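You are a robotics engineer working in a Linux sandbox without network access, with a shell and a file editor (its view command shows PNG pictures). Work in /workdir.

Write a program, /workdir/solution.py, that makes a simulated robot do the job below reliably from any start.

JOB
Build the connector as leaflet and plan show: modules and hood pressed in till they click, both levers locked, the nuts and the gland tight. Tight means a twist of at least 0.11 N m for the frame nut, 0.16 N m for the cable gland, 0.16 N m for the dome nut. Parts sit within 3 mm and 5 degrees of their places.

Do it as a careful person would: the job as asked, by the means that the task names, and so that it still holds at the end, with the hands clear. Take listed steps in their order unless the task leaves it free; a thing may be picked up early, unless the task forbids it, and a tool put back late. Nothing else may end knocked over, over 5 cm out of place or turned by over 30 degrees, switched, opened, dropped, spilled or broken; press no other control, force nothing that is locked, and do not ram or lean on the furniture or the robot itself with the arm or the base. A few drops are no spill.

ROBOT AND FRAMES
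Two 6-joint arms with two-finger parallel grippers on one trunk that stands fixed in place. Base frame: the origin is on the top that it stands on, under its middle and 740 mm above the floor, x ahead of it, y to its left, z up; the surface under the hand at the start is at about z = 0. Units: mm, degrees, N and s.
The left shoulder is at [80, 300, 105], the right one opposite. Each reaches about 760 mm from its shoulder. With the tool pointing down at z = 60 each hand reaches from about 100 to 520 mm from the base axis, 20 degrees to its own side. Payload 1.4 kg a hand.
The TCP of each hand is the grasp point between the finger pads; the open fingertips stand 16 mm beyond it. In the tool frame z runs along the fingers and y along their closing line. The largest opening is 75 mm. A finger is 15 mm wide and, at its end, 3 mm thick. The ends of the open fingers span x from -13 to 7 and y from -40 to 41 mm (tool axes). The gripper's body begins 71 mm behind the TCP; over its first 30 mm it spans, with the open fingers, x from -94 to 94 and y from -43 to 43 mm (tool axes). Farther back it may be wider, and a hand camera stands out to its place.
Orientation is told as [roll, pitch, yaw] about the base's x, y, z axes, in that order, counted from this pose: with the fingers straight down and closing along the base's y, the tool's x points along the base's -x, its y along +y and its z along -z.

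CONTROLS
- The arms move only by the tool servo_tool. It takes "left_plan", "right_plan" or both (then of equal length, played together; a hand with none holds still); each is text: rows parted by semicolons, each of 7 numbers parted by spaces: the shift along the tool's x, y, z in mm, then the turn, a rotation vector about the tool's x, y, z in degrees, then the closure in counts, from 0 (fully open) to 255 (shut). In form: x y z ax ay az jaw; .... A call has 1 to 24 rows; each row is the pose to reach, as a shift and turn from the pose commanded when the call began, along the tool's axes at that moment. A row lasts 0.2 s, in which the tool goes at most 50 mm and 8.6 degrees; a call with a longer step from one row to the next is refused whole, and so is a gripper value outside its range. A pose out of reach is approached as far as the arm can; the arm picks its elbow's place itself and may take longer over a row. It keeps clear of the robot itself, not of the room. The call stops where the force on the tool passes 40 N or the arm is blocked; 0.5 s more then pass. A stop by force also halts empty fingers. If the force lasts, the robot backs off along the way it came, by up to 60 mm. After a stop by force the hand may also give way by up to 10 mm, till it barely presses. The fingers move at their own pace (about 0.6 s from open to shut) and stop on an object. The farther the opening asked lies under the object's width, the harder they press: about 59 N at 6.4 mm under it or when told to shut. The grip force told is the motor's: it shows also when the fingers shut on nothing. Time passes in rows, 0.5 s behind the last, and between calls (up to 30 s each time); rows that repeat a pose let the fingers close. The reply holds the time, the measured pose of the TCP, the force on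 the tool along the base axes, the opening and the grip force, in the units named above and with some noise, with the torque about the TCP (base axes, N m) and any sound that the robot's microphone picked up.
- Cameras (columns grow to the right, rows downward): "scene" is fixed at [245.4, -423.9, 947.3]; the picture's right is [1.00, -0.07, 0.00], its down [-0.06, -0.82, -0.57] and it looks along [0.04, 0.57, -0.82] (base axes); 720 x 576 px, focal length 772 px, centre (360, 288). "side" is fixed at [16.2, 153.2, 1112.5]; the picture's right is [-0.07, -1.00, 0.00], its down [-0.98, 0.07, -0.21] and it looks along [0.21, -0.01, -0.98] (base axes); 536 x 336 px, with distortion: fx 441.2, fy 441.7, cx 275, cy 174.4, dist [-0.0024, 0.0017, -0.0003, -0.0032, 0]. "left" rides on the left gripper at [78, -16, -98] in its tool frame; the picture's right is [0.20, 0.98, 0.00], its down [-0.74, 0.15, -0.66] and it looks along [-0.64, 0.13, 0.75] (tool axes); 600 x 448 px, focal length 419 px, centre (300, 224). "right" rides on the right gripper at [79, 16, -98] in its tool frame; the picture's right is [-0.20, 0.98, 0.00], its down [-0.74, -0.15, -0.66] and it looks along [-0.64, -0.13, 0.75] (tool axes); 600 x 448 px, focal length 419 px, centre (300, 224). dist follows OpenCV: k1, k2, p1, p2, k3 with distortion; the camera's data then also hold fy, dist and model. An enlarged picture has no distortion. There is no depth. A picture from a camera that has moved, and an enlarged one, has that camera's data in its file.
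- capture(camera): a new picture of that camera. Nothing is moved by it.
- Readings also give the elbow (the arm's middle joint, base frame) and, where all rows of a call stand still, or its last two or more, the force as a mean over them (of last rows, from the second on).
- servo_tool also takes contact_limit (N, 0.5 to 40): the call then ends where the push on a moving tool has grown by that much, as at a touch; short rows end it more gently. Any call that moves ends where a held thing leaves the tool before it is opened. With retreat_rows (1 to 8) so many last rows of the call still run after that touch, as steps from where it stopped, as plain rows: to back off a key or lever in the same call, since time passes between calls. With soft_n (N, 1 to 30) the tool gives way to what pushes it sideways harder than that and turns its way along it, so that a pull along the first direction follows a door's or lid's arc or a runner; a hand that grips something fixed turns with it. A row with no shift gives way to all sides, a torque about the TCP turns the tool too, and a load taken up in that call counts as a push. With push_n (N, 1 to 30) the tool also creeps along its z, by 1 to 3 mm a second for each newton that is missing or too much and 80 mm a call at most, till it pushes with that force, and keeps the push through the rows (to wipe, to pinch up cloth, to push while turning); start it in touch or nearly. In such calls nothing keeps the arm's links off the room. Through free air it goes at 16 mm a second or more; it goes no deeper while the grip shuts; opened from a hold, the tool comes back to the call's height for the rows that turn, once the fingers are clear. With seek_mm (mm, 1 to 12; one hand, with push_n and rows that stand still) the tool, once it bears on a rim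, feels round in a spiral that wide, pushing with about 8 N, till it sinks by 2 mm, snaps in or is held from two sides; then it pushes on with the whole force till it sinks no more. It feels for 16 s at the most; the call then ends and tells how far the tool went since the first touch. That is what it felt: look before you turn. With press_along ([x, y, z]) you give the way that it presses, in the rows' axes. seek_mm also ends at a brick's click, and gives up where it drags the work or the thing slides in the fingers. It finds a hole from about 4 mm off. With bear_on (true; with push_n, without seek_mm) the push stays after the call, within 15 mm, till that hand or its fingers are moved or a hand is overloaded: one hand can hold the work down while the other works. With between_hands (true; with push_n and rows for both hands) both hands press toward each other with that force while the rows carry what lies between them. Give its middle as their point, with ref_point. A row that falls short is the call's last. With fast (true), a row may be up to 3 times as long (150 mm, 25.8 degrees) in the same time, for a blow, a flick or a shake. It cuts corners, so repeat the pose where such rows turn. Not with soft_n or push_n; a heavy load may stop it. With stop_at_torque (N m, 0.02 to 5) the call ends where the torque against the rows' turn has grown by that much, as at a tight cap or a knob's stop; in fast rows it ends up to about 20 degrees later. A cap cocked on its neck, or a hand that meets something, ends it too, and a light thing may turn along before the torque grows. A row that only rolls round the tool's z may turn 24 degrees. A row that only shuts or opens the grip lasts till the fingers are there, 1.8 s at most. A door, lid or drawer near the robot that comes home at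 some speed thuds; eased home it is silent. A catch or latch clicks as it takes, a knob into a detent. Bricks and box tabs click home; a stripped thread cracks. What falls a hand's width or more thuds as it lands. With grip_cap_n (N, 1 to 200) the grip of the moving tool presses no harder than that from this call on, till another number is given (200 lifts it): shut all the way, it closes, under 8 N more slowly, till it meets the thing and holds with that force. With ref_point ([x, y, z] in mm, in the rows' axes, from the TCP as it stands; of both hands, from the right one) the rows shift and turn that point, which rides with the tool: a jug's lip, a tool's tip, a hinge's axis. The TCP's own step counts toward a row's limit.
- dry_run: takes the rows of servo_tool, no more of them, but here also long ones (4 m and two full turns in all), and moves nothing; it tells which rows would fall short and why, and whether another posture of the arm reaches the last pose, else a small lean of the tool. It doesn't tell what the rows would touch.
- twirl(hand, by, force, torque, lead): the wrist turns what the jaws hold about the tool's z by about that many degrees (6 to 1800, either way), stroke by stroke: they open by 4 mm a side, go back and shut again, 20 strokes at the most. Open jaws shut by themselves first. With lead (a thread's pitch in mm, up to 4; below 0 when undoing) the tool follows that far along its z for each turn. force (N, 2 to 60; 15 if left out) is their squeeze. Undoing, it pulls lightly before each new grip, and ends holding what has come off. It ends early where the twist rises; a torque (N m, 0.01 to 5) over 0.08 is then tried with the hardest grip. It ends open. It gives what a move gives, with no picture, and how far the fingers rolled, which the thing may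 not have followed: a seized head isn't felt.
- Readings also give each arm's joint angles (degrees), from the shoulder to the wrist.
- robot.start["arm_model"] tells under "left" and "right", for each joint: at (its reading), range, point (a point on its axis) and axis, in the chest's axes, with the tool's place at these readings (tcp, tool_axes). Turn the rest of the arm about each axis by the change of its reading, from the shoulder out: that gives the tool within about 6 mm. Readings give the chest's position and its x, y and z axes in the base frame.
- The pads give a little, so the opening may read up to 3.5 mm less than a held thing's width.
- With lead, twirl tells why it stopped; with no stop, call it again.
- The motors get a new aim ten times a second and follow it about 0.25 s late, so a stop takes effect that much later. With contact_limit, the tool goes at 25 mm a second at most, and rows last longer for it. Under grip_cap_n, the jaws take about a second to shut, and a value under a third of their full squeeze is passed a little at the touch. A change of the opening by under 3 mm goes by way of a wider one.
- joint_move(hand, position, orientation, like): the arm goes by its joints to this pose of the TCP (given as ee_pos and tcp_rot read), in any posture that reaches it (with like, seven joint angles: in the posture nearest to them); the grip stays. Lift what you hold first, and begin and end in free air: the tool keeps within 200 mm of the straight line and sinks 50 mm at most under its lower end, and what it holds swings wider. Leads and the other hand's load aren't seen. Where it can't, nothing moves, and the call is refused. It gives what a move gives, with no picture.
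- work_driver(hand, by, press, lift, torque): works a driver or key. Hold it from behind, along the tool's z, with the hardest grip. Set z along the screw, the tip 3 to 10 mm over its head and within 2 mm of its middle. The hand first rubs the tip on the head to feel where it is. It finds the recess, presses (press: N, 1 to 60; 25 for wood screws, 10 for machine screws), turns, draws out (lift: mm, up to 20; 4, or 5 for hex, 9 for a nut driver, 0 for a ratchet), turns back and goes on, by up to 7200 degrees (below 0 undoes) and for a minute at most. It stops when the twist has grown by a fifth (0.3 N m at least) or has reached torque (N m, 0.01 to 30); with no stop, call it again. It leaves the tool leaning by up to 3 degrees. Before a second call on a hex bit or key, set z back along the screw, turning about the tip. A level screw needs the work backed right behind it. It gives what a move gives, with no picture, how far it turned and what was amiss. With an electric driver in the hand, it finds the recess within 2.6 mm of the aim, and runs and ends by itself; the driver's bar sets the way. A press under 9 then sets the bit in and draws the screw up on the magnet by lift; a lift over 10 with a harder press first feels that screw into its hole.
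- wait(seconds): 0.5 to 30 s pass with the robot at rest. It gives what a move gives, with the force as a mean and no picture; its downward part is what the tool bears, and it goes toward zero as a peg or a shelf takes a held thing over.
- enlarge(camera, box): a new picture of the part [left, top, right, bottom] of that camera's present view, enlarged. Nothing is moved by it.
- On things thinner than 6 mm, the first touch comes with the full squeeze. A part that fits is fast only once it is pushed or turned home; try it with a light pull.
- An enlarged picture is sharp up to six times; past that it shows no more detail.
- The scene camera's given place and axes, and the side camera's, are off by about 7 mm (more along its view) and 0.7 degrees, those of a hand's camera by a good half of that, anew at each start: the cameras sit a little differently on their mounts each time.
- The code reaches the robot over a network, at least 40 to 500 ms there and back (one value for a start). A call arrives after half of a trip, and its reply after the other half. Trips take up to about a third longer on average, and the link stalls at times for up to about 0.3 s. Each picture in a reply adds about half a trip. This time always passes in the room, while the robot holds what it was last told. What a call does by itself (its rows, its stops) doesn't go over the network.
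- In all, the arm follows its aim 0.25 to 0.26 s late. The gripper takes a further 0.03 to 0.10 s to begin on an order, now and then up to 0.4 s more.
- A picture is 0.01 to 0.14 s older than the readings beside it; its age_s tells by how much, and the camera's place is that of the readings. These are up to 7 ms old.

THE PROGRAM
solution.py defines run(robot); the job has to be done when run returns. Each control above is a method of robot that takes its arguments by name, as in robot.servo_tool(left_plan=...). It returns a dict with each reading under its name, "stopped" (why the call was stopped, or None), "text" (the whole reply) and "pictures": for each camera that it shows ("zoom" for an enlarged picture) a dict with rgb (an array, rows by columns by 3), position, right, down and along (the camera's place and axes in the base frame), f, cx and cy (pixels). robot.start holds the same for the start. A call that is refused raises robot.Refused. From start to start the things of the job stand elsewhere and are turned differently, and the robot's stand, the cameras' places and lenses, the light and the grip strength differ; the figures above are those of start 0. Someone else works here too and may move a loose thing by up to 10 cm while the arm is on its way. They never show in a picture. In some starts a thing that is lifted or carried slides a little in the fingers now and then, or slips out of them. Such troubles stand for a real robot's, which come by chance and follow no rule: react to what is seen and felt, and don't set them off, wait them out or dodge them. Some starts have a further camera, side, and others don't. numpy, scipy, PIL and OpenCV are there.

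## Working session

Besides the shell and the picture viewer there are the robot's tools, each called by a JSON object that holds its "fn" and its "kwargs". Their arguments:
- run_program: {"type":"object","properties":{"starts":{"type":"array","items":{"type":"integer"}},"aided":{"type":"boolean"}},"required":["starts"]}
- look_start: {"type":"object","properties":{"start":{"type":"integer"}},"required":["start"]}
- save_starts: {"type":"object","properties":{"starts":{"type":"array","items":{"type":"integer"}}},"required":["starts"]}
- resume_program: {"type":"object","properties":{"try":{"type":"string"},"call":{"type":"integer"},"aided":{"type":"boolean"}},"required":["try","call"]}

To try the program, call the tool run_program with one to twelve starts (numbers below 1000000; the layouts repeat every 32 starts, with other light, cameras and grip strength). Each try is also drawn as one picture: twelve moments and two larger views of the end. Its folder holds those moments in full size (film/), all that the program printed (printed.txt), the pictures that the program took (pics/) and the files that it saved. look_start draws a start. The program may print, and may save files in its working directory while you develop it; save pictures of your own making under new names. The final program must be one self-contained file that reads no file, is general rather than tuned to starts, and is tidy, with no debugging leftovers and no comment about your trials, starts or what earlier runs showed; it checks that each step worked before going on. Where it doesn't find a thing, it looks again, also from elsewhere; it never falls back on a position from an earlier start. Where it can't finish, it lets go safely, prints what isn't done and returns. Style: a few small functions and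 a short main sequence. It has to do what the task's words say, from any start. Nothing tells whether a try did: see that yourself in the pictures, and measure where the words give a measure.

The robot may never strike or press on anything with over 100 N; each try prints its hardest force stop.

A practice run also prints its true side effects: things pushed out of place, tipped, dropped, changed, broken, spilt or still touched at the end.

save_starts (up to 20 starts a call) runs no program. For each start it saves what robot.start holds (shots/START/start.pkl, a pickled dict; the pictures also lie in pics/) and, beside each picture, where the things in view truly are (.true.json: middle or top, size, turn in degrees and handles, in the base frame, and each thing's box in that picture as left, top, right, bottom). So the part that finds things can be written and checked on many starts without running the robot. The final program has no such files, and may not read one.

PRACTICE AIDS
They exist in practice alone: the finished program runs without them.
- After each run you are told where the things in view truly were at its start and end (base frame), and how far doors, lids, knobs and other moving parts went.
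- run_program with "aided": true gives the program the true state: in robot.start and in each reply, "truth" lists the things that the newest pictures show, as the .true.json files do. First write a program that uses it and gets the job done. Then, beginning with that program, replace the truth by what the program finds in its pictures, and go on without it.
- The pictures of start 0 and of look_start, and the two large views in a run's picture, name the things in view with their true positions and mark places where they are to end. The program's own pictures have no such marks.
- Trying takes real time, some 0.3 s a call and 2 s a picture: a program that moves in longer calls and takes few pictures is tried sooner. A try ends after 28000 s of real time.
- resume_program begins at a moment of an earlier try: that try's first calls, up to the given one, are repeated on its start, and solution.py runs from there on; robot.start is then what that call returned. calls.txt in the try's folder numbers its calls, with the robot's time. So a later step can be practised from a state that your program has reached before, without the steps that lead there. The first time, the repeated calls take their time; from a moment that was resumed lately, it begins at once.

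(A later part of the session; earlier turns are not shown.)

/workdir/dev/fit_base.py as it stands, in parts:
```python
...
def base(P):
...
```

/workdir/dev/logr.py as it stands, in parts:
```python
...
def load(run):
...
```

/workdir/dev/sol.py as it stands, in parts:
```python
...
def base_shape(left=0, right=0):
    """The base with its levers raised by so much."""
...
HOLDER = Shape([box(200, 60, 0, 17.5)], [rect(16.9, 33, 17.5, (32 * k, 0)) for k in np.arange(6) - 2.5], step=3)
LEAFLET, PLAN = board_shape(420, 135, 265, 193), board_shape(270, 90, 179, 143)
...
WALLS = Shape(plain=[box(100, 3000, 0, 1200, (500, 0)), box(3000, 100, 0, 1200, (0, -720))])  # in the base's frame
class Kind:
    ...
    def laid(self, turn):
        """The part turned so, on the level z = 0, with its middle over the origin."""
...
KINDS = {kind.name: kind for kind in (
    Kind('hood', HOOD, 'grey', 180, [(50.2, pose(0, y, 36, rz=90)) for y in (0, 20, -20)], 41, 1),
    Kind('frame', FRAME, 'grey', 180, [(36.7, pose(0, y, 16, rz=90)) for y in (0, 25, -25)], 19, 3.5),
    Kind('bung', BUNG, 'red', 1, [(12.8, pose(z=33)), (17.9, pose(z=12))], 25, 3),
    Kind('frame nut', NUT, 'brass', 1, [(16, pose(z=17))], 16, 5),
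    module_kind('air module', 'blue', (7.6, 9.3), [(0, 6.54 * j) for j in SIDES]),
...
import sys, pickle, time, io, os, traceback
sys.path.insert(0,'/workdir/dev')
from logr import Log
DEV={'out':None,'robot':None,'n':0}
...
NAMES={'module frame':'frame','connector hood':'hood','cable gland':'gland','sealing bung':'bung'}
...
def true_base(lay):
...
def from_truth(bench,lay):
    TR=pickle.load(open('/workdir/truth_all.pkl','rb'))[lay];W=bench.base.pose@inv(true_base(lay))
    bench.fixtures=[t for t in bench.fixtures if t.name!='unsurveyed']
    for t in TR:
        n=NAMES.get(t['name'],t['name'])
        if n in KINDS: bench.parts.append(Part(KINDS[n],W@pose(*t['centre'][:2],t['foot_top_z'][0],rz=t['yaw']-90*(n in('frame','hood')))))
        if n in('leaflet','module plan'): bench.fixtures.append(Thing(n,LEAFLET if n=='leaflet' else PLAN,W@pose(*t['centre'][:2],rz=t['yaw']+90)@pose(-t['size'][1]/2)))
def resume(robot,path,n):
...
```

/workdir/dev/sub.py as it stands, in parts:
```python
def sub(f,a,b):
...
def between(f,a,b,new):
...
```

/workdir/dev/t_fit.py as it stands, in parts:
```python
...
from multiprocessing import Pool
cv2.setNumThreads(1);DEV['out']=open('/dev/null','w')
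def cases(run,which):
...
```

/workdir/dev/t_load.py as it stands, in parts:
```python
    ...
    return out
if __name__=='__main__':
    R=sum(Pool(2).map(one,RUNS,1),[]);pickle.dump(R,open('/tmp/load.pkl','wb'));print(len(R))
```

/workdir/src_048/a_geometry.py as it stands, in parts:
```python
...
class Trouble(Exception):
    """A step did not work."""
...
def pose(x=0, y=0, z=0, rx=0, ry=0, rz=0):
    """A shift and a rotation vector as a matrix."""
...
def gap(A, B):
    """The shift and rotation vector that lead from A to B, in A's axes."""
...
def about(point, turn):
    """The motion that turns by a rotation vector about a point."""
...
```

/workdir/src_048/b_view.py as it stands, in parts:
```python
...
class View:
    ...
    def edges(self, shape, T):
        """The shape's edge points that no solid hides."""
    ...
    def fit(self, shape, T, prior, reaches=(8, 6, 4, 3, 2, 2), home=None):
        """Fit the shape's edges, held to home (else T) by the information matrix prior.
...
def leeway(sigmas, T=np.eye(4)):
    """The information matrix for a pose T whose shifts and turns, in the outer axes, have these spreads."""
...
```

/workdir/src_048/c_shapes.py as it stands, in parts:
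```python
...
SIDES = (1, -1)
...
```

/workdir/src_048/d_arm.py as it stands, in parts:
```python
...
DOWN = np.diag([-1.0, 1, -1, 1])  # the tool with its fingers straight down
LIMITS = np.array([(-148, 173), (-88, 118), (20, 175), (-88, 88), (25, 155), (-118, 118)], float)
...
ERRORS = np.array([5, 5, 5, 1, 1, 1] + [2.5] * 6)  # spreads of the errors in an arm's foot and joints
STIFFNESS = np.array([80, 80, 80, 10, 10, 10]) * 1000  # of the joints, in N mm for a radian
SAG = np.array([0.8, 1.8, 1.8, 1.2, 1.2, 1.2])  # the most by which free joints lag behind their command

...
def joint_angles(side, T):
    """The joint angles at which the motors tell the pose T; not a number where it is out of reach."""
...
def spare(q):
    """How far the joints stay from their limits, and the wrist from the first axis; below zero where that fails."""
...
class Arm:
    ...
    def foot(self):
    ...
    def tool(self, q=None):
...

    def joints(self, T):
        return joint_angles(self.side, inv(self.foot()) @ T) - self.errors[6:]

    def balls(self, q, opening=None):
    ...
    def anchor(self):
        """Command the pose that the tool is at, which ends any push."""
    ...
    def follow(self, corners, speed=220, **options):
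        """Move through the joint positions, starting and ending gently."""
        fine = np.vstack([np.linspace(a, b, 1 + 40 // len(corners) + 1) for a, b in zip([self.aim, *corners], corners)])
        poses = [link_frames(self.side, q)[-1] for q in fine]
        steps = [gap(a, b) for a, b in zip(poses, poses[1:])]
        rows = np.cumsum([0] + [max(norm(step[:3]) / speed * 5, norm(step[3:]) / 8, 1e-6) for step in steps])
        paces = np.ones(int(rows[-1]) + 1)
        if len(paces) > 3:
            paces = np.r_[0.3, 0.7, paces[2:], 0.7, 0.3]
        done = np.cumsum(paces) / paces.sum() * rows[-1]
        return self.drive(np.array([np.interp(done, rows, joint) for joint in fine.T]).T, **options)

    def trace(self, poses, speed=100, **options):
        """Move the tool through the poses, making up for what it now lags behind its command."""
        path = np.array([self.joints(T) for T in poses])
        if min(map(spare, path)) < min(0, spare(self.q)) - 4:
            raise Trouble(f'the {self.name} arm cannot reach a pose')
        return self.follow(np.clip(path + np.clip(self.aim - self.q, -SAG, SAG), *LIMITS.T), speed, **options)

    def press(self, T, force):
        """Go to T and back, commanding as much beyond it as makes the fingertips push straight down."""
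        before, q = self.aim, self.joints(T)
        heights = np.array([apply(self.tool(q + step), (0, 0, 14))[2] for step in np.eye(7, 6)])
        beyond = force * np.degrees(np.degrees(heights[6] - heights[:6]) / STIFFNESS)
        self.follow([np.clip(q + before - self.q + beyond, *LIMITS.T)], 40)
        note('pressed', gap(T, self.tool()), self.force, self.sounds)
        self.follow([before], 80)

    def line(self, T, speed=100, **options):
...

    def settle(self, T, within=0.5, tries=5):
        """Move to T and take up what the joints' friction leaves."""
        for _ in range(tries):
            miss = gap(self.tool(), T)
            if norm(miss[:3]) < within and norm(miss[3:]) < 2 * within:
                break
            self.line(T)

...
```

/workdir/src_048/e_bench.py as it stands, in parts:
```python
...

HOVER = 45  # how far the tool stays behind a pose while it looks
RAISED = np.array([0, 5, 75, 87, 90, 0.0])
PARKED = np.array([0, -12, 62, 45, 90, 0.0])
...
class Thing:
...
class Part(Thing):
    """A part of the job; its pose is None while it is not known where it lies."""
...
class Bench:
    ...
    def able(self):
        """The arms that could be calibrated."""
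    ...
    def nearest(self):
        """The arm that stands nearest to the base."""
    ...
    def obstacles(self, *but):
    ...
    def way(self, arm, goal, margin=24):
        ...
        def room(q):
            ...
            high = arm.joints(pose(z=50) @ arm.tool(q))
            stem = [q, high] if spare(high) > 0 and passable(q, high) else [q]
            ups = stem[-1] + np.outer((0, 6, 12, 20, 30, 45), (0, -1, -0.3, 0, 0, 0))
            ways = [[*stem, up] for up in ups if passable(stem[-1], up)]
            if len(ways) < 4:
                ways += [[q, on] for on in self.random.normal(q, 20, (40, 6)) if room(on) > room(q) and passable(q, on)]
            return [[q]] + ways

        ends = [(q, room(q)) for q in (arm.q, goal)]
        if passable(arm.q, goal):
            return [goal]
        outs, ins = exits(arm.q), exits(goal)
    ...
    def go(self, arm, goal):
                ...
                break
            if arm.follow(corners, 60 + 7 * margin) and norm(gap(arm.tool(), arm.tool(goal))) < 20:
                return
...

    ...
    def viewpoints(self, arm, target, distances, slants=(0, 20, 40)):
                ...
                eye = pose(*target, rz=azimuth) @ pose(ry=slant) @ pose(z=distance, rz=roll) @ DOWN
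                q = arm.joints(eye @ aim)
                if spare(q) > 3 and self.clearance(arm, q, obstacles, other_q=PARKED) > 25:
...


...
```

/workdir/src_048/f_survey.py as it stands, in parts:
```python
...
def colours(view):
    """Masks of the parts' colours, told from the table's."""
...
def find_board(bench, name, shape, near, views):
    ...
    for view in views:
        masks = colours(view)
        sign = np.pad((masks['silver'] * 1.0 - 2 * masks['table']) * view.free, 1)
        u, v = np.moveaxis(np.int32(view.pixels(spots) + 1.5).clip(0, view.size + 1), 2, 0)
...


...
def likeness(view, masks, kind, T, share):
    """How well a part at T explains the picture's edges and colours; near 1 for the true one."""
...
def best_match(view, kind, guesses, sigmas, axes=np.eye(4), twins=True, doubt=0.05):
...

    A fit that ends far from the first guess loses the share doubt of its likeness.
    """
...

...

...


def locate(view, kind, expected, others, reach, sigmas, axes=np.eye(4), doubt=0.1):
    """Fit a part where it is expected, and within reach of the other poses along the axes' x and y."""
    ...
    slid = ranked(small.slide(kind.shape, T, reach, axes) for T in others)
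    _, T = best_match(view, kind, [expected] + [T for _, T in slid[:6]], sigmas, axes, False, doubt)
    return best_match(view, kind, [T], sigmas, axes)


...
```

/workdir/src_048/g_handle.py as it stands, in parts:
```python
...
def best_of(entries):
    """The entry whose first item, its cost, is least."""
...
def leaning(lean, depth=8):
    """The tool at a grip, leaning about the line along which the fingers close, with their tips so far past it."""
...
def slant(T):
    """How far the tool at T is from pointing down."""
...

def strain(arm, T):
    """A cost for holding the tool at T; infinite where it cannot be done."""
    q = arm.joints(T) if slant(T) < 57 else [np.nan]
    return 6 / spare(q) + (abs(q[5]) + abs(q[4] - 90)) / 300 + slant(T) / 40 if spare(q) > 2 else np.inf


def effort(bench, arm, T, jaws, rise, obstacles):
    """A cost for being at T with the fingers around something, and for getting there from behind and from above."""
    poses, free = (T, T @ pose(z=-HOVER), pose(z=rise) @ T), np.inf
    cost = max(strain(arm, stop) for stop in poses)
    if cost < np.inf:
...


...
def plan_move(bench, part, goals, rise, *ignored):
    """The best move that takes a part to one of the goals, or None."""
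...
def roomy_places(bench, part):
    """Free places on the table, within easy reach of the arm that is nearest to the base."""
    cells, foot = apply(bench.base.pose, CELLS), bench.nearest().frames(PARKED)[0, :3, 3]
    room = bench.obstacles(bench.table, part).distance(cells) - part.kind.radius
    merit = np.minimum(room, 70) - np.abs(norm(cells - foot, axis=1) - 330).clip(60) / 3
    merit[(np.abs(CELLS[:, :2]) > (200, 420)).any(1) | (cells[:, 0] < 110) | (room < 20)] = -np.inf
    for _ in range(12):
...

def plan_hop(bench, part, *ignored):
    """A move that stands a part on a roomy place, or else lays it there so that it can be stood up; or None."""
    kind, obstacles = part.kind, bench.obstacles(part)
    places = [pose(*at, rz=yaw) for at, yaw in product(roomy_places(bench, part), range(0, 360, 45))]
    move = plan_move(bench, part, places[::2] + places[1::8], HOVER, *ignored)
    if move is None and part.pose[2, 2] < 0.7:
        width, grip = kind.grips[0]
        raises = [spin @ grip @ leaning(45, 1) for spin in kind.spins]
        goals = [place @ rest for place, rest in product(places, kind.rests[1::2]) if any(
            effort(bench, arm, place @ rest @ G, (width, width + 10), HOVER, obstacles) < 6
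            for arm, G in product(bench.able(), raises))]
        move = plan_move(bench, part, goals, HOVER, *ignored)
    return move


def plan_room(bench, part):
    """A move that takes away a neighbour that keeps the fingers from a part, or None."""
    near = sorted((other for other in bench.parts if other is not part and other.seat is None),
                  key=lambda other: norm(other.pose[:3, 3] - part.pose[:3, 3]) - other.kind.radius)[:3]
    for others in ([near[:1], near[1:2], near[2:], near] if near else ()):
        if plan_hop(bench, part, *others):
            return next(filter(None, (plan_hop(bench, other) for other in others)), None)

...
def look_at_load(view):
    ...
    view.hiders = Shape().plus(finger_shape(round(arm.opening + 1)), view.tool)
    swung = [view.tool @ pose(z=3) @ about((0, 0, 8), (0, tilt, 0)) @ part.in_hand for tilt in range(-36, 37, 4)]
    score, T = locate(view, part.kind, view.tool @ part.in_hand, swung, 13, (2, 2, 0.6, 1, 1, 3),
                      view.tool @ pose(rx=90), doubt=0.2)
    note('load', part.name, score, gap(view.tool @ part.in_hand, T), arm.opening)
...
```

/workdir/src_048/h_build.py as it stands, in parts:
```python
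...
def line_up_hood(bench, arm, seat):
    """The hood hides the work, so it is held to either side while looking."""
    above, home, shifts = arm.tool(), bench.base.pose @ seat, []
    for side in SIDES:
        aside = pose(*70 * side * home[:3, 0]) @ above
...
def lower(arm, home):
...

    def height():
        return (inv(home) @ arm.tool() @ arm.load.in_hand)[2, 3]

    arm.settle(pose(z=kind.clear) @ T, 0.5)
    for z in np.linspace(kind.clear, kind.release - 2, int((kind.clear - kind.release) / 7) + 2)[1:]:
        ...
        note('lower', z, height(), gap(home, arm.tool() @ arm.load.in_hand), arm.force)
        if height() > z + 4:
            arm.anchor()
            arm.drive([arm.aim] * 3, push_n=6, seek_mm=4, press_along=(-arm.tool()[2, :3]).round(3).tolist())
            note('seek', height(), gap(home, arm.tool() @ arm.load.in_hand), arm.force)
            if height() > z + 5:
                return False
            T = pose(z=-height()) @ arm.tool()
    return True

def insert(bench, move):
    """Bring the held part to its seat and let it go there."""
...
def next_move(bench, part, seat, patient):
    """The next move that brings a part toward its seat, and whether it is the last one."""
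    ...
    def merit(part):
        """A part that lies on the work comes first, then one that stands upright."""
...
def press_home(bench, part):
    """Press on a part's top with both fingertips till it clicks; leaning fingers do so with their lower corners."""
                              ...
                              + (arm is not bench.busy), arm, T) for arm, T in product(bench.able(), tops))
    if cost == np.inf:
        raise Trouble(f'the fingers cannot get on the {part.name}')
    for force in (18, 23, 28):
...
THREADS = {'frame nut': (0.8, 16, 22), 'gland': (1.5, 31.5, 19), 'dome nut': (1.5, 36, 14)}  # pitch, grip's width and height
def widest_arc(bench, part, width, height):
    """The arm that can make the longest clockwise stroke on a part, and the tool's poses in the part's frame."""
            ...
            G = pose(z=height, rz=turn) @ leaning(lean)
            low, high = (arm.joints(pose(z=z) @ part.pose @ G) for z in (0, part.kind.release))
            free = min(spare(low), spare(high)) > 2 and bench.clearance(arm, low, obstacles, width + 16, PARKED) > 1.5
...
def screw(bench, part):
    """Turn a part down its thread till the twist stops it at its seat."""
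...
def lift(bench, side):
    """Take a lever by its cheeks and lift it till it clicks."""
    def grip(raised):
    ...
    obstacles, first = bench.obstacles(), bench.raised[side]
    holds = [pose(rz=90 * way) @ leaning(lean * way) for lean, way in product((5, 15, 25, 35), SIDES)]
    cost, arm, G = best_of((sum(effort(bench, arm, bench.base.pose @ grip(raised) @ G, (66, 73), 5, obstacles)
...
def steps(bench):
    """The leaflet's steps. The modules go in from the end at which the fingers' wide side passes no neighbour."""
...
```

```bash
cd /workdir; cat > /tmp/e.py <<'E'
import sys; sys.path.insert(0,'dev')
from sub import *
# ranking of fits
between('f_survey.py','    A fit that ends far from the first guess loses','    masks = colours(view)\n    best = max(map','''    With doubt, a fit counts for less if it ends far from the first guess or shows fewer edges.
    """
    def match(T):
        T, share, _ = view.fit(kind.shape, T, leeway(sigmas, inv(axes) @ T), (10, 7, 5, 3, 2, 2))
        return likeness(view, masks, kind, T, share), T

    def trust(T):
        change = gap(guesses[0] @ pose(*kind.middle), T @ pose(*kind.middle))
        far, tilted = (1 - np.exp(-part @ part / 36) for part in (change[:3], change[3:5]))
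        return (1 - doubt * far / 2) * (1 - doubt * tilted) * len(view.edges(kind.shape, T)) ** (1.3 * doubt)

''')
sub('f_survey.py','slid[:6]], sigmas, axes, False, doubt)','slid[:13]], sigmas, axes, False, doubt)')
sub('g_handle.py','''about((0, 0, 8), (0, tilt, 0)) @ part.in_hand for tilt in range(-36, 37, 4)]
    score, T = locate(view, part.kind, view.tool @ part.in_hand, swung, 13, (2, 2, 0.6, 1, 1, 3),
                      view.tool @ pose(rx=90), doubt=0.2)''','''about((0, 0, 3), (0, tilt, 0)) @ part.in_hand for tilt in range(-36, 37, 6)]
    score, T = locate(view, part.kind, view.tool @ part.in_hand, swung, 12, (2, 2, 0.6, 1, 1, 3),
                      view.tool @ pose(rx=90), doubt=0.24)''')
# hops
between('g_handle.py','def plan_hop(','def plan_room(','''def plan_hop(bench, part, *ignored):
    """A move that stands a part on a roomy place, or else lays it there so that it can be stood up; or None."""
    kind, obstacles, (width, grip) = part.kind, bench.obstacles(part), part.kind.grips[0]

    def easy(arm, T):
        return effort(bench, arm, T, (width, width + 10), HOVER, obstacles) < 5

    def can_be_raised(place, rest):
        raises = [spin @ grip @ leaning(45, 1) for spin in kind.spins]
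        return any(easy(arm, place @ rest @ G) and any(easy(arm, place @ pose(rz=yaw) @ G) for yaw in range(0, 360, 45))
                   for arm, G in product(bench.able(), raises))

    places = [pose(*at, rz=yaw) for at, yaw in product(roomy_places(bench, part), range(0, 180, 45))]
    move = plan_move(bench, part, places, HOVER, *ignored)
    if move is None and part.pose[2, 2] < 0.7:
        lays = list(product(places + [place @ pose(rz=180) for place in places], kind.rests[1::2]))
        for chosen in ([lay for lay in lays if can_be_raised(*lay)], lays):
            move = move or plan_move(bench, part, [place @ rest for place, rest in chosen], HOVER, *ignored)
    return move


''')
sub('g_handle.py','''    """Free places on the table, within easy reach of the arm that is nearest to the base."""''','''    """Other free places on the table for a part, within easy reach of the arm that is nearest to the base."""''')
sub('g_handle.py','''    merit = np.minimum(room, 70) - np.abs(norm(cells - foot, axis=1) - 330).clip(60) / 3
''','''    merit = bench.random.normal(np.minimum(room, 70), 2) - np.abs(norm(cells - foot, axis=1) - 330).clip(60) / 3
    merit[norm(cells - part.pose[:3, 3], axis=1) < 60 * (part.pose[2, 2] > 0.9)] = -np.inf
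''')
# sag
sub('d_arm.py','''        fine = np.vstack([np.linspace(a, b, 1 + 40''','''        corners = np.clip(corners, *LIMITS.T)
        fine = np.vstack([np.linspace(a, b, 1 + 40''')
sub('d_arm.py','''self.follow(np.clip(path + np.clip(self.aim - self.q, -SAG, SAG), *LIMITS.T), speed, **options)''','''self.follow(path + self.lag(), speed, **options)''')
sub('d_arm.py','''self.follow([np.clip(q + before - self.q + beyond, *LIMITS.T)], 40)''','''self.follow([q + before - self.q + beyond], 40)''')
sub('d_arm.py','''    def trace(self''','''    def lag(self):
        return np.clip(self.aim - self.q, -SAG, SAG)

    def trace(self''')
sub('e_bench.py','''            if arm.follow(corners, 60 + 7 * margin) and''','''            sag = arm.lag() * (0, 1, 1, 1, 0, 0) * bool(arm.load)
            if arm.follow(corners + sag, 60 + 7 * margin) and''')
sub('h_build.py','''    above, home, shifts = arm.tool(), bench.base.pose @ seat, []
''','''    home, shifts = bench.base.pose @ seat, []
    above = pose(z=arm.load.kind.clear + 20) @ home @ inv(arm.load.in_hand)
    arm.settle(above, 3, 2)
''')
sub('h_build.py','''    def height():
        return (inv(home) @ arm.tool() @ arm.load.in_hand)[2, 3]
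''','''    def height():
        x, y, z = (inv(home) @ arm.tool() @ arm.load.in_hand)[:3, 3]
        return z if np.hypot(x, y) < 3 + kind.radius / 6 else np.inf
''')
sub('h_build.py','''        if height() > z + 4:
            arm.anchor()''','''        if z + 4 < height() < np.inf:
            arm.anchor()''')
sub('h_build.py','''            if height() > z + 5:
                return False
            T = pose(z=-height()) @ arm.tool()
''','''            T = pose(z=-min(height(), z + 5)) @ arm.tool()
        if height() > z + 5:
            return False
''')
between('h_build.py','    holds = [pose(rz=90 * way)','    if cost == np.inf:\n        raise Trouble(\'the fingers cannot get at a lever','''    low, high = (bench.base.pose @ grip(raised) for raised in (first, 38))
    holds = [pose(rz=90 * way) @ leaning(lean * way) for lean, way in product(range(-6, 40, 3), SIDES)]
    cost, arm, G = best_of((effort(bench, arm, low @ G, (66, 73), 5, obstacles) + strain(arm, high @ G)
                            + (arm is not bench.busy), arm, G) for arm, G in product(bench.able(), holds))
''')
E
python3 /tmp/e.py; sed -n '/^def lift/,/^def lock/p' src/h_build.py; grep -n "HOVER))$" src/*.py
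```

```text
def lift(bench, side):
    """Take a lever by its cheeks and lift it till it clicks."""
    def grip(raised):
        return pose(*apply(lever_pose(side, raised), (0, 99, 37)), rz=90 - 90 * side)

    obstacles, first = bench.obstacles(), bench.raised[side]
    low, high = (bench.base.pose @ grip(raised) for raised in (first, 38))
    holds = [pose(rz=90 * way) @ leaning(lean * way) for lean, way in product(range(-6, 40, 3), SIDES)]
    cost, arm, G = best_of((effort(bench, arm, low @ G, (66, 73), 5, obstacles) + strain(arm, high @ G)
                            + (arm is not bench.busy), arm, G) for arm, G in product(bench.able(), holds))
    if cost == np.inf:
        raise Trouble('the fingers cannot get at a lever')
    bench.call_up(arm)
    arm.set_jaws(75)
    bench.go(arm, arm.joints(bench.base.pose @ grip(first) @ G @ pose(z=-HOVER)))
    T = look_at_work(bench, arm.look()) @ grip(first) @ G
    arm.settle(T @ pose(z=-30), 1.5, 3)
    arm.settle(T, 1, 3)
    arm.set_jaws(0)
    arm.anchor()
    base = arm.tool() @ inv(grip(first) @ G)
    for raised in np.arange(first + 8, 85, 6):
        free = arm.follow([arm.joints(base @ grip(raised) @ G)], 40)
        if not free or bench.heard('click') or norm(arm.force) > 30 or arm.opening < 50:
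            break
    note('lifted', raised, arm.force, arm.sounds)
    arm.anchor()
    arm.set_jaws(75)
    arm.line(arm.tool() @ pose(z=-HOVER))


def lock(bench, side):
src/g_handle.py:167:        arm.line(T @ pose(z=-HOVER))
src/g_handle.py:203:    arm.line(arm.tool() @ pose(z=-HOVER))
src/h_build.py:311:    arm.line(arm.tool() @ pose(z=-HOVER))
```

```bash
cd /workdir; cat > /tmp/e.py <<'E'
import sys; sys.path.insert(0,'dev')
from sub import *
sub('d_arm.py','''        corners = np.clip(corners, *LIMITS.T)
''','''        if np.isnan(corners).any():
            raise Trouble(f'the {self.name} arm cannot reach a pose')
        corners = np.clip(corners, *LIMITS.T)
''')
sub('d_arm.py','''    def settle(self''','''    def back_off(self):
        """Draw the tool back along its fingers, as far as the arm has room for that."""
        poses = [self.tool() @ pose(z=-HOVER * k / 6) for k in range(7)]
        self.trace([T for T in poses if spare(self.joints(T)) > min(0, spare(self.q)) - 4])

    def settle(self''')
sub('e_bench.py','''HOVER = 45  # how far the tool stays behind a pose while it looks
''','')
sub('d_arm.py','''SAG = np''','''HOVER = 45  # how far the tool stays behind a pose while it looks
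SAG = np''')
sub('g_handle.py','''        arm.line(T @ pose(z=-HOVER))
        lose''','''        arm.back_off()
        lose''')
sub('g_handle.py','''    arm.line(arm.tool() @ pose(z=-HOVER))''','''    arm.back_off()''')
sub('h_build.py','''    arm.line(arm.tool() @ pose(z=-HOVER))''','''    arm.back_off()''')
sub('h_build.py','''arm.joints(bench.base.pose @ grip(first) @ G @ pose(z=-HOVER))''','''arm.joints(low @ G @ pose(z=-HOVER))''')
sub('e_bench.py','''        ends = [(q, room(q)) for q in (arm.q, goal)]
''','''        if spare(goal) < min(0, spare(arm.q)):
            return None
        ends = [(q, room(q)) for q in (arm.q, goal)]
''')
E
python3 /tmp/e.py; python3 build.py dev/m_full.py
cat > dev/t_plan.py <<'E'
import sys;sys.path.insert(0,'/workdir/dev')
from sol import *
import sol
from multiprocessing import Pool
TRUTH=pickle.load(open('/workdir/truth_all.pkl','rb'))
DEV['out']=open('/dev/null','w')
class Done(Exception): pass
def stop(*a,**k): raise Done(a)
def world(s,k=0):
    R=type('R',(),dict(start=pickle.load(open(f'/workdir/shots/{s}/start.pkl','rb'))))
    rng=np.random.default_rng(100*s+k)
    b=Bench(R);B=true_base(s);b.base=Thing('base',base_shape(),B);b.holder=Thing('holder',HOLDER,B@pose(-20,-255,rz=90))
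    b.fixtures+=[b.base,b.holder,Thing('walls',WALLS,B)];b.permits=lambda *a:True;b.call_up=lambda a:setattr(b,'busy',a)
    for a in b.arms: a.table=1;a.q=PARKED;a.errors=rng.normal(0,ERRORS*.8)*(k>0)
    for t in TRUTH[s]:
        n=NAMES.get(t['name'],t['name'])
        if n in KINDS:
            K=KINDS[n];T=pose(*t['centre'][:2],max(0,t['foot_top_z'][0]),rz=t['yaw']-90*(n in('frame','hood')))
            if t['tilt']>40: T=T@pose(rz=180*((T[:3,0]@B[:3,0]*((T[:3,3]-B[:3,3])@B[:3,0])<0)+k))@K.laid(pose(ry=t['tilt']))
            b.parts.append(Part(K,T))
        if n in('leaflet','module plan'): b.fixtures.append(Thing(n,LEAFLET if n=='leaflet' else PLAN,pose(*t['centre'][:2],rz=t['yaw']+90)@pose(-t['size'][1]/2)))
    return b
def desc(m):
    a=m.part.pose@m.grasp;c=m.goal@m.grasp
    return '%s%d/%d%s'%(m.arm.name[0],round(slant(a)),round(slant(c)),('' if m.jaws[0]==m.part.kind.grips[0][0] else 'w%d'%m.jaws[0])+'s'*(m.jaws[1]-m.jaws[0]<7))
def sim(s,k=0):
    b=world(s,k);out=[];t0=time.process_time();seen=set()
    for a in b.arms: a.set_jaws=stop;a.line=stop
    for label,f,*a in steps(b):
        if label in seen: continue
        seen.add(label)
        if f is lock:
            side=a[0]
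            try: lift(b,side)
            except Done: pass
            except Trouble: out.append('NOLEVER')
            b.raised[side]=35;b.base.shape=base_shape(b.raised[1],b.raised[-1]);continue
        name,seat=a;o=name[0]+name[-1]+':'
        for _ in range(8):
            parts=[p for p in b.parts if p.name==name and p.seat is None]
            if not parts: break
            part=max(parts,key=lambda part: part.pose[2, 2] - norm(part.pose[:3, 3] - b.base.pose[:3, 3]) / 999)
            try: m,last=next_move(b,part,seat,_<3)
            except Trouble: o+='FAIL';break
            o+=('[%s]'%m.part.name if m.part is not part else '')+desc(m)+'>'*(not last);m.part.pose=m.goal;b.busy=m.arm
            if last: break
        else: o+='LOOP'
        if not parts: b.parts.append(part:=Part(KINDS[name]))
        part.seat=seat;part.pose=b.base.pose@seat
        try:
            if name in THREADS:
                A,arc=widest_arc(b,part,*THREADS[name][1:]);o+='_SHORT%d'%len(arc)*(len(arc)<14);screw(b,part)
            elif name=='hood' or 'module' in name: press_home(b,part)
        except Done: pass
        except Trouble as e: o+='NO(%s)'%e
        out.append(o.replace('l0/0','l').replace('r0/0','r'))
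    print(s,k,' '.join(o for o in out if o.count('>')>1 or any(w in o for w in('FAIL','NO','LOOP','SHORT','/36','/45','[')) and o.count('>')!=1 or any(w in o for w in('FAIL','NO','LOOP','SHORT'))),'%.0fs'%(time.process_time()-t0),flush=True)
if __name__=='__main__':
    Pool(2).starmap(sim,[s if isinstance(s,tuple) else (s,) for s in eval(sys.argv[1])],1)
E
time python3 dev/t_plan.py "[(s,k) for k in (1,2) for s in range(32)]"
```

```text
2019 lines
1 1  14s
0 1  17s
2 1  20s
3 1 pe:r>r45/45>r 26s
4 1 se:l>l45/45>l 21s
5 1  18s
6 1 se:ls>l45/45>l9/9 23s
7 1  21s
9 1  18s
8 1  24s
10 1  15s
11 1 pe:r>r45/45>r9/9 22s
12 1 ae:lw35>l36/54>l9/9 18s
13 1  18s
14 1  22s
15 1 se:[bung]r27/27>r54/54w14>r9/9 se:r>r45/45>r 26s
16 1  20s
17 1  19s
18 1  22s
19 1  15s
21 1  18s
20 1 pe:l18/18>l9/9w35>l36/54>l9/9 24s
22 1  12s
23 1  14s
24 1  15s
25 1  14s
26 1  13s
27 1  12s
29 1  15s
28 1  21s
30 1  14s
31 1 ae:l>l36/54>l18/18 16s
0 2  14s
1 2  17s
2 2  16s
3 2  15s
4 2 se:l>l36/54>l36/36>l18/18 17s
5 2  11s
6 2  15s
7 2  14s
8 2  17s
9 2  14s
10 2  11s
11 2 pe:r>l36/54>r9/9 16s
12 2 ae:l9/9w35s>l36/54>l9/9 15s
13 2  17s
14 2  19s
15 2 se:[bung]r27/27>r54/54w14>r27/27w14>r9/9 19s
16 2  19s
17 2  16s
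18 2  17s
19 2  15s
20 2 pe:l>l36/54>l9/9 20s
21 2  16s
22 2  13s
23 2  15s
24 2  14s
25 2  14s
26 2  13s
27 2 hd:l>l>l>l>l>l>l>l>LOOP 22s
28 2  23s
29 2  14s
31 2  17s
30 2 ae:r9/9NO(the fingers cannot get on the air module) se:r9/9NO(the fingers cannot get on the signal module) se:r45/45>r9/9NO(the fingers cannot get on the signal module) ae:rNO(the fingers cannot get on the air module) pe:r36/36>r18/18NO(the fingers cannot get on the power module) hd:r>r>r>l54/54 25s
real	9m23.218s
user	18m16.165s
sys	0m8.900s
```

```bash
cd /workdir; grep -h calibrated runs/04[5-8]*/dbg.txt | cut -c1-130; cat > /tmp/a.py <<'E'
import sys;sys.path.insert(0,'/workdir/dev')
from t_plan import *
for s,k in((27,2),(30,2)):
    b=world(s,k);arm=b.nearest();print(s,arm.errors)
    b.parts=[p for p in b.parts if p.name=='hood']
    ob=b.obstacles(*b.parts)
    for name,seat,grip,width,rise in (('hood',pose(z=58.5),pose(0,0,36,rz=90),50,60),('press',pose(0,0,60,rz=90),pose(z=38),14,15)):
      for rz in(0,180):
        for lean in range(-27,28,9):
            T=b.base.pose@seat@pose(rz=rz)@grip@leaning(lean,8*(name=='hood'))
            print(name,rz,lean,'%.1f'%effort(b,arm,T,(width,width+10),rise,ob),*[(arm.joints(X).round(),round(spare(arm.joints(X)))) for X in (T,T@pose(z=-45),pose(z=rise)@T)])
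E
python3 /tmp/a.py | sed 's/array//g; s/  */ /g; s/\.,/,/g'
```

```text
#41 calibrated right 12 [-0.08 0.06 -4.70 -0.71 -0.99 -0.00 -0.00 0.09 -0.30 0.69 -2.75 1.80] [275.1 -0.90 0.00]
#62 calibrated left 14 [-1.09 2.52 4.18 0.05 -0.32 -0.19 1.19 1.00 -0.26 -2.89 1.48 -2.52] [286.3 -11.2 0.00]
#38 calibrated left 16 [0.08 0.08 5.41 0.90 -0.80 -0.00 0.00 0.85 -0.34 -3.37 -1.16 -2.72] [295.4 -15.4 0.00]
#57 calibrated right 10 [0.41 -2.11 -5.45 -0.18 -0.62 -0.17 -1.03 0.26 -0.89 -0.91 -0.90 -1.38] [293.9 -13.9 0.00]
#38 calibrated left 12 [-0.01 -0.02 -5.45 0.21 -0.14 0.00 -0.00 0.24 -1.32 1.78 -0.17 1.03] [280.8 288.2 0.00]
#58 calibrated right 13 [0.51 -2.91 -2.17 -1.09 -1.23 -0.16 -0.98 0.22 0.11 2.67 -0.74 3.03] [280.2 289.0 0.00]
#41 calibrated right 15 [0.01 0.02 2.95 0.30 -0.22 0.00 0.00 -0.02 0.70 -1.15 -0.99 -0.44] [350.0 -228.9 0.00]
#42 calibrated left 0 [0.00 0.00 0.00 0.00 0.00 0.00 0.00 0.00 0.00 0.00 0.00 0.00] [350.0 -228.9 0.00]
#39 calibrated left 17 [0.04 0.02 2.37 0.43 -1.02 -0.00 0.00 0.52 0.98 -0.83 -0.96 -1.57] [280.0 87.3 0.00]
#59 calibrated right 13 [0.36 -0.87 1.07 -0.75 -0.50 -0.14 -0.88 -0.04 0.52 1.56 -0.31 -0.92] [279.6 88.0 0.00]
#40 calibrated left 14 [-0.03 -0.07 -4.60 0.90 -0.42 0.00 -0.00 -0.07 -0.48 3.62 -0.59 0.60] [269.1 85.7 0.00]
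#60 calibrated right 11 [-1.80 -3.50 6.62 0.06 -0.52 0.41 2.55 0.44 0.81 -4.37 2.03 4.72] [280.5 99.1 0.00]
#38 calibrated left 17 [0.01 0.00 2.47 0.02 -0.15 -0.00 0.00 0.83 -0.67 -2.07 1.73 -2.46] [295.5 -4.96 0.00]
#57 calibrated right 14 [1.22 -0.49 0.54 -0.55 -0.73 -0.32 -2.01 0.19 0.64 -0.17 -2.91 1.32] [287.0 -9.94 0.00]
#39 calibrated left 16 [0.06 0.07 4.50 0.90 -0.83 -0.00 0.00 1.09 -0.65 -3.26 -1.19 -2.58] [294.8 -16.0 0.00]
#60 calibrated right 12 [0.29 -2.22 -7.24 -0.39 -0.78 -0.15 -0.94 0.08 -1.31 -0.53 -0.83 -1.15] [294.0 -14.0 0.00]
#39 calibrated left 12 [-0.08 -0.01 -4.81 0.16 -0.97 -0.00 0.00 0.21 -0.19 0.82 -0.09 1.03] [280.2 288.4 0.00]
#59 calibrated right 14 [0.56 -3.53 1.15 -0.94 -1.48 -0.15 -0.92 0.67 0.57 1.86 -0.92 3.24] [279.8 290.0 0.00]
#41 calibrated right 17 [0.01 0.00 1.97 0.05 -0.29 0.00 0.00 0.25 0.24 -0.93 -1.14 -0.53] [351.1 -228.6 0.00]
#42 calibrated left 0 [0.00 0.00 0.00 0.00 0.00 0.00 0.00 0.00 0.00 0.00 0.00 0.00] [351.1 -228.6 0.00]
#39 calibrated left 17 [0.04 0.01 2.93 0.24 -0.78 -0.00 0.00 0.64 0.97 -0.79 -0.83 -1.44] [280.7 88.0 0.00]
#59 calibrated right 13 [0.40 -0.48 -2.02 -1.00 -0.39 -0.16 -0.97 -0.25 -0.16 2.28 -0.33 -0.92] [279.8 88.0 0.00]
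#39 calibrated left 16 [-0.02 -0.02 -1.43 0.82 -0.70 0.00 -0.00 -0.02 0.41 2.90 -0.47 0.33] [269.5 86.2 0.00]
#60 calibrated right 12 [-1.66 -2.53 5.85 0.20 -0.36 0.35 2.17 0.70 0.73 -4.34 1.88 4.77] [280.8 98.7 0.00]
27 [ 1.64 1.47 -7.91 1.8 1.81 0.56 1.64 0.53 -2.06 0.3 -3.4 -1.81]
hood 0 -27 inf (([ 10, -12, 118, 79, 118, 104.]), 9) (([ 15, -10, 107, 90, 118, 110.]), -2) (([ 10, -11, 104, 92, 118, 104.]), -4)
hood 0 -18 inf (([ 3, -14, 119, 76, 110, 96.]), 12) (([ 6, -13, 108, 86, 110, 99.]), 2) (([ 2, -13, 104, 89, 110, 95.]), -1)
hood 0 -9 inf (([ -5, -14, 119, 74, 100, 88.]), 14) (([ -3, -14, 109, 84, 101, 90.]), 4) (([ -5, -13, 105, 87, 100, 88.]), 1)
hood 0 0 inf (([-12, -13, 120, 73, 91, 81.]), 15) (([-13, -13, 109, 83, 91, 80.]), 5) (([-13, -12, 105, 87, 91, 80.]), 1)
hood 0 9 inf (([-19, -11, 120, 73, 83, 74.]), 15) (([-21, -10, 110, 84, 83, 72.]), 4) (([-19, -10, 106, 87, 83, 73.]), 1)
hood 0 18 inf (([-24, -7, 120, 74, 75, 67.]), 14) (([-28, -6, 110, 85, 75, 63.]), 3) (([-25, -7, 107, 88, 75, 66.]), 0)
hood 0 27 inf (([-29, -2, 120, 76, 67, 60.]), 12) (([-34, -1, 110, 87, 69, 55.]), 1) (([-30, -3, 108, 90, 68, 60.]), -2)
hood 180 -27 inf (([-11, -12, 119, 78, 65, -99.]), 10) (([ -17, -10, 108, 90, 65, -106.]), -2) (([ -12, -11, 104, 92, 65, -100.]), -4)
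hood 180 -18 inf (([ -4, -14, 119, 75, 74, -91.]), 13) (([ -8, -13, 108, 86, 74, -95.]), 2) (([ -4, -13, 104, 89, 74, -91.]), -1)
hood 180 -9 inf (([ 4, -14, 119, 74, 83, -83.]), 14) (([ 2, -14, 109, 84, 83, -85.]), 4) (([ 3, -13, 105, 87, 83, -84.]), 1)
hood 180 0 inf (([ 11, -13, 119, 73, 92, -76.]), 15) (([ 11, -13, 109, 83, 92, -76.]), 5) (([ 11, -12, 105, 87, 92, -76.]), 1)
hood 180 9 inf (([ 18, -11, 119, 73, 101, -69.]), 15) (([ 19, -10, 108, 84, 101, -67.]), 4) (([ 18, -10, 105, 87, 101, -69.]), 1)
hood 180 18 inf (([ 24, -7, 119, 75, 109, -62.]), 13) (([ 27, -6, 108, 85, 109, -59.]), 3) (([ 24, -7, 105, 88, 109, -62.]), 0)
hood 180 27 inf (([ 29, -2, 118, 77, 116, -56.]), 11) (([ 33, -1, 108, 87, 115, -52.]), 1) (([ 29, -3, 106, 90, 116, -56.]), -2)
press 0 -27 inf (([ 11, -11, 115, 81, 118, 105.]), 7) (([ 16, -9, 104, 92, 118, 111.]), -4) (([ 11, -11, 112, 85, 118, 105.]), 3)
press 0 -18 inf (([ 3, -14, 116, 78, 110, 97.]), 10) (([ 7, -12, 105, 89, 110, 100.]), -1) (([ 3, -14, 113, 82, 110, 96.]), 6)
press 0 -9 inf (([ -5, -14, 117, 76, 100, 88.]), 12) (([ -3, -13, 106, 87, 101, 90.]), 1) (([ -5, -14, 113, 80, 100, 88.]), 8)
press 0 0 3.2 (([-12, -13, 117, 76, 91, 81.]), 12) (([-13, -12, 106, 86, 91, 80.]), 2) (([-12, -13, 114, 79, 91, 81.]), 9)
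press 0 9 inf (([-19, -11, 118, 76, 83, 73.]), 12) (([-21, -10, 107, 86, 83, 71.]), 2) (([-19, -11, 114, 79, 83, 73.]), 9)
press 0 18 inf (([-25, -7, 118, 77, 75, 66.]), 11) (([-29, -6, 107, 88, 75, 63.]), 0) (([-25, -7, 115, 81, 75, 66.]), 7)
press 0 27 inf (([-30, -2, 118, 79, 68, 59.]), 9) (([-35, -0, 107, 90, 69, 55.]), -2) (([-30, -3, 115, 83, 68, 59.]), 5)
press 180 -27 inf (([ -12, -12, 116, 81, 65, -101.]), 7) (([ -18, -9, 105, 92, 65, -107.]), -4) (([ -12, -12, 113, 84, 65, -101.]), 4)
press 180 -18 inf (([ -4, -14, 116, 78, 74, -92.]), 10) (([ -9, -12, 106, 89, 74, -96.]), -1) (([ -5, -14, 113, 81, 74, -92.]), 7)
press 180 -9 inf (([ 4, -14, 117, 76, 83, -83.]), 12) (([ 1, -13, 106, 86, 83, -86.]), 2) (([ 3, -14, 113, 80, 83, -84.]), 8)
press 180 0 3.1 (([ 11, -13, 117, 76, 92, -76.]), 12) (([ 11, -12, 106, 86, 92, -76.]), 2) (([ 11, -13, 113, 79, 92, -76.]), 9)
press 180 9 inf (([ 18, -11, 116, 76, 101, -69.]), 12) (([ 20, -10, 106, 86, 101, -67.]), 2) (([ 18, -11, 113, 79, 101, -69.]), 9)
press 180 18 inf (([ 24, -7, 116, 77, 109, -62.]), 11) (([ 27, -5, 105, 88, 108, -59.]), 0) (([ 24, -7, 113, 81, 109, -62.]), 7)
press 180 27 inf (([ 29, -2, 116, 79, 116, -55.]), 9) (([ 33, -0, 105, 90, 115, -51.]), -2) (([ 29, -3, 113, 83, 116, -55.]), 5)
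30 [-5.08 -4.43 -1.88 -1.08 0.51 -0.96 -0.99 -1.53 0.6 -3.1 5.42 2.63]
hood 0 -27 inf (([ -11, -5, 115, 81, 57, -107.]), 7) (([ -16, -4, 104, 92, 58, -113.]), -4) (([ -11, -5, 101, 95, 57, -107.]), -7)
hood 0 -18 inf (([ -4, -8, 116, 78, 66, -99.]), 10) (([ -7, -7, 105, 88, 66, -103.]), 0) (([ -4, -7, 101, 91, 66, -99.]), -3)
hood 0 -9 inf (([ 3, -9, 116, 76, 75, -91.]), 12) (([ 1, -8, 106, 86, 74, -93.]), 2) (([ 3, -8, 102, 89, 75, -92.]), -1)
hood 0 0 inf (([ 10, -8, 117, 75, 84, -84.]), 13) (([ 10, -8, 107, 85, 84, -84.]), 3) (([ 10, -8, 103, 88, 84, -84.]), 0)
hood 0 9 inf (([ 17, -6, 117, 75, 92, -78.]), 13) (([ 18, -6, 107, 85, 92, -76.]), 3) (([ 17, -6, 104, 88, 92, -78.]), 0)
hood 0 18 inf (([ 23, -3, 117, 75, 101, -71.]), 13) (([ 26, -2, 107, 86, 100, -68.]), 2) (([ 22, -4, 104, 89, 101, -71.]), -1)
hood 0 27 inf (([ 28, 2, 117, 77, 108, -65.]), 11) (([ 32, 3, 107, 88, 107, -60.]), 0) (([ 27, -0, 105, 91, 108, -65.]), -3)
hood 180 -27 inf (([ 9, -7, 116, 78, 110, 96.]), 10) (([ 14, -6, 106, 90, 110, 101.]), -2) (([ 9, -7, 102, 92, 110, 95.]), -4)
hood 180 -18 inf (([ 2, -9, 116, 76, 102, 88.]), 12) (([ 6, -8, 106, 87, 102, 91.]), 1) (([ 2, -8, 102, 89, 102, 87.]), -1)
hood 180 -9 inf (([ -5, -9, 116, 75, 92, 81.]), 13) (([ -3, -8, 106, 85, 92, 82.]), 3) (([ -5, -8, 102, 88, 92, 80.]), 0)
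hood 180 0 inf (([-12, -7, 116, 74, 83, 74.]), 14) (([-12, -7, 106, 85, 83, 74.]), 3) (([-12, -7, 102, 88, 83, 73.]), 0)
hood 180 9 inf (([-18, -4, 116, 75, 75, 67.]), 13) (([-20, -4, 106, 85, 75, 65.]), 3) (([-18, -4, 103, 89, 75, 67.]), -1)
hood 180 18 inf (([-23, -0, 116, 77, 67, 61.]), 11) (([-26, 0, 105, 87, 68, 58.]), 1) (([-23, -1, 103, 90, 67, 61.]), -2)
hood 180 27 inf (([-28, 5, 115, 79, 60, 55.]), 9) (([-32, 6, 105, 89, 61, 50.]), -1) (([-28, 3, 103, 92, 60, 54.]), -4)
press 0 -27 inf (([ -12, -5, 112, 84, 57, -108.]), 4) (([ -17, -3, 101, 95, 58, -113.]), -7) (([ -12, -5, 109, 87, 57, -108.]), 1)
press 0 -18 inf (([ -4, -8, 113, 80, 66, -99.]), 8) (([ -8, -6, 102, 91, 66, -103.]), -3) (([ -5, -8, 110, 84, 66, -100.]), 4)
press 0 -9 inf (([ 3, -9, 114, 78, 75, -92.]), 10) (([ 1, -8, 103, 89, 74, -94.]), -1) (([ 3, -9, 110, 82, 75, -92.]), 6)
press 0 0 inf (([ 10, -8, 114, 77, 84, -84.]), 11) (([ 10, -8, 104, 87, 84, -84.]), 1) (([ 10, -8, 111, 81, 84, -84.]), 7)
press 0 9 inf (([ 17, -6, 115, 77, 92, -77.]), 11) (([ 19, -6, 104, 87, 92, -76.]), 1) (([ 17, -6, 111, 81, 92, -77.]), 7)
press 0 18 inf (([ 23, -3, 115, 78, 101, -70.]), 10) (([ 26, -2, 104, 89, 100, -68.]), -1) (([ 23, -3, 112, 81, 101, -71.]), 7)
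press 0 27 inf (([ 28, 1, 115, 80, 108, -64.]), 8) (([ 32, 3, 104, 90, 107, -60.]), -2) (([ 28, 1, 112, 83, 108, -64.]), 5)
press 180 -27 inf (([ 10, -7, 113, 81, 110, 97.]), 7) (([ 15, -5, 103, 92, 110, 102.]), -4) (([ 10, -7, 110, 85, 110, 96.]), 3)
press 180 -18 inf (([ 3, -9, 114, 79, 102, 88.]), 9) (([ 6, -8, 103, 89, 101, 92.]), -1) (([ 3, -9, 110, 82, 102, 88.]), 6)
press 180 -9 inf (([ -5, -9, 114, 77, 92, 81.]), 11) (([ -3, -8, 103, 88, 92, 82.]), 0) (([ -5, -9, 111, 81, 92, 81.]), 7)
press 180 0 inf (([-12, -7, 114, 77, 83, 74.]), 11) (([-12, -7, 103, 87, 83, 73.]), 1) (([-12, -7, 111, 81, 83, 74.]), 7)
press 180 9 inf (([-18, -4, 114, 78, 75, 67.]), 10) (([-20, -4, 103, 88, 75, 65.]), 0) (([-18, -5, 110, 81, 75, 67.]), 7)
press 180 18 inf (([-24, -0, 113, 79, 67, 60.]), 9) (([-27, 1, 103, 90, 68, 57.]), -2) (([-24, -1, 110, 83, 67, 60.]), 5)
press 180 27 inf (([-28, 5, 113, 81, 60, 54.]), 7) (([-32, 6, 102, 92, 61, 50.]), -4) (([-28, 4, 110, 85, 60, 54.]), 3)
```

```bash
cd /workdir; cat > /tmp/e.py <<'E'
import sys; sys.path.insert(0,'dev')
from sub import *
sub('d_arm.py','''    def joints(self, T):
        return joint_angles(self.side, inv(self.foot()) @ T) - self.errors[6:]
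''','''    def joints(self, T, give=10):
        """The joint positions for a pose; where the wrist cannot bend so far, the tool leans outward by up to give."""
        q = joint_angles(self.side, inv(self.foot()) @ T) - self.errors[6:]
        if give and q[3] > LIMITS[3, 1] - 2:
            return self.joints(about(T[:3, 3], -pose(rz=-self.side * q[0])[:3, 1]) @ T, give - 1)
        return q
''')
sub('g_handle.py','''def strain(arm, T):''','''def strain(arm, T, give=0):''')
sub('g_handle.py','''    q = arm.joints(T) if slant''','''    q = arm.joints(T, give) if slant''')
sub('g_handle.py','''    cost = max(strain(arm, stop) for stop in poses)''','''    cost = max(strain(arm, stop, give) for stop, give in zip(poses, (0, 8, 8)))''')
sub('h_build.py','''(arm.joints(pose(z=z) @ part.pose @ G) for z''','''(arm.joints(pose(z=z) @ part.pose @ G, 0) for z''')
sub('e_bench.py','''q = arm.joints(eye @ aim)''','''q = arm.joints(eye @ aim, 0)''')
E
python3 /tmp/e.py; python3 build.py dev/m_full.py; python3 - <<'E'
import sys;sys.path.insert(0,'/workdir/dev')
from t_plan import *
print([j['range'] for j in pickle.load(open('/workdir/shots/0/start.pkl','rb'))['arm_model']['left']['joints']])
b=world(30,2);arm=b.nearest()
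for z in range(110,200,10):
    T=pose(283,-310,z,rz=90)@DOWN;q=arm.joints(T);print(z,arm.joints(T,0).round(1),q.round(1),gap(T,arm.tool(q)).round(1))
E
time python3 dev/t_plan.py "[(s,k) for k in (2,3,4) for s in (9,12,27,30)]"
```

```text
2023 lines
9 2  19s
12 2 ae:l9/9w35s>l36/54>l9/9 19s
27 2  16s
30 2  24s
9 3  20s
27 3  14s
12 3 ae:lw35>l36/54>l9/9 27s
30 3  16s
9 4  20s
27 4  17s
12 4 ae:lw35>l45/45>l 22s
30 4  18sTraceback (most recent call last):
  File "<stdin>", line 3, in <module>
KeyError: 'joints'

real	2m5.883s
user	3m49.383s
sys	0m2.772s
```

```bash
cd /workdir; python3 - <<'E'
import sys;sys.path.insert(0,'/workdir/dev')
from t_plan import *
m=pickle.load(open('/workdir/shots/0/start.pkl','rb'))['arm_model']['left'];print({k:(v['range'] if isinstance(v,dict) and 'range' in v else str(v)[:300]) for k,v in m.items()})
b=world(30,2);arm=b.nearest()
for z in range(110,200,10):
    T=pose(283,-310,z,rz=90)@DOWN;q=arm.joints(T);print(z,arm.joints(T,0).round(1),q.round(1),gap(T,arm.tool(q)).round(1))
E
```

```text
{'at': '[0.4, 25.59, 0.0, 76.22, 79.33, 89.73, 0.33]', 'range': '[[-148.0, 173.0], [-88.0, 118.0], [0.0, 0.0], [2.0, 175.0], [-88.0, 88.0], [2.0, 178.0], [-118.0, 118.0]]', 'point': '[[60.0, 300.0, -40.9], [80.0, 299.8, 0.0], [80.0, 299.8, 0.0], [194.0, 299.1, 238.1], [446.1, 297.3, 246.7], [484.1, 297.1, 171.9], [443.9, 297.2, 137.4]]', 'axis': '[[0.0, 0.0, -1.0], [0.0069, 1.0, 0.0], [0.0, 0.0, 0.0], [0.0069, 1.0, 0.0], [0.0069, 1.0, 0.0], [0.9998, -0.0069, -0.02], [0.0201, 0.0046, 0.9998]]', 'slides': '[False, False, False, False, False, False, False]', 'tcp': '[397.3, 296.6, 7.3]', 'tool_axes': '[[-0.9998, 0.0012, 0.0201], [0.0011, 1.0, -0.0046], [-0.0201, -0.0046, -0.9998]]'}
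110 [ 10.3  -8.3 115.3  76.3  83.6 -84.3] [ 10.3  -8.3 115.3  76.3  83.6 -84.3] [ 0. -0.  0. -0.  0. -0.]
120 [ 10.3  -8.3 113.1  78.6  83.6 -84.3] [ 10.3  -8.3 113.1  78.6  83.6 -84.3] [ 0. -0. -0. -0.  0. -0.]
130 [ 10.2  -8.3 110.8  80.9  83.6 -84.3] [ 10.2  -8.3 110.8  80.9  83.6 -84.3] [-0. -0.  0.  0. -0. -0.]
140 [ 10.2  -8.2 108.4  83.2  83.6 -84.4] [ 10.2  -8.2 108.4  83.2  83.6 -84.4] [-0.  0.  0. -0.  0.  0.]
150 [ 10.2  -8.  106.   85.4  83.6 -84.4] [ 10.2  -8.  106.   85.4  83.6 -84.4] [ 0.  0.  0. -0.  0.  0.]
160 [ 10.1  -7.8 103.5  87.6  83.6 -84.5] [ 10.1  -9.6 104.9  86.   83.5 -84.5] [ 0.  -0.  -0.   2.  -0.4 -0. ]
170 [ 10.1  -7.4 100.9  89.9  83.6 -84.5] [  9.9 -11.9 104.5  85.7  83.4 -84.5] [ 0.   0.  -0.   4.9 -0.9 -0. ]
180 [ 10.   -7.   98.2  92.1  83.6 -84.6] [  9.8 -14.1 104.1  85.4  83.3 -84.6] [ 0.  -0.  -0.   7.9 -1.4 -0. ]
190 [ 10.   -6.4  95.4  94.4  83.6 -84.6] [  9.7 -15.3 102.9  85.8  83.2 -84.7] [-0.  -0.   0.   9.9 -1.7 -0. ]
```

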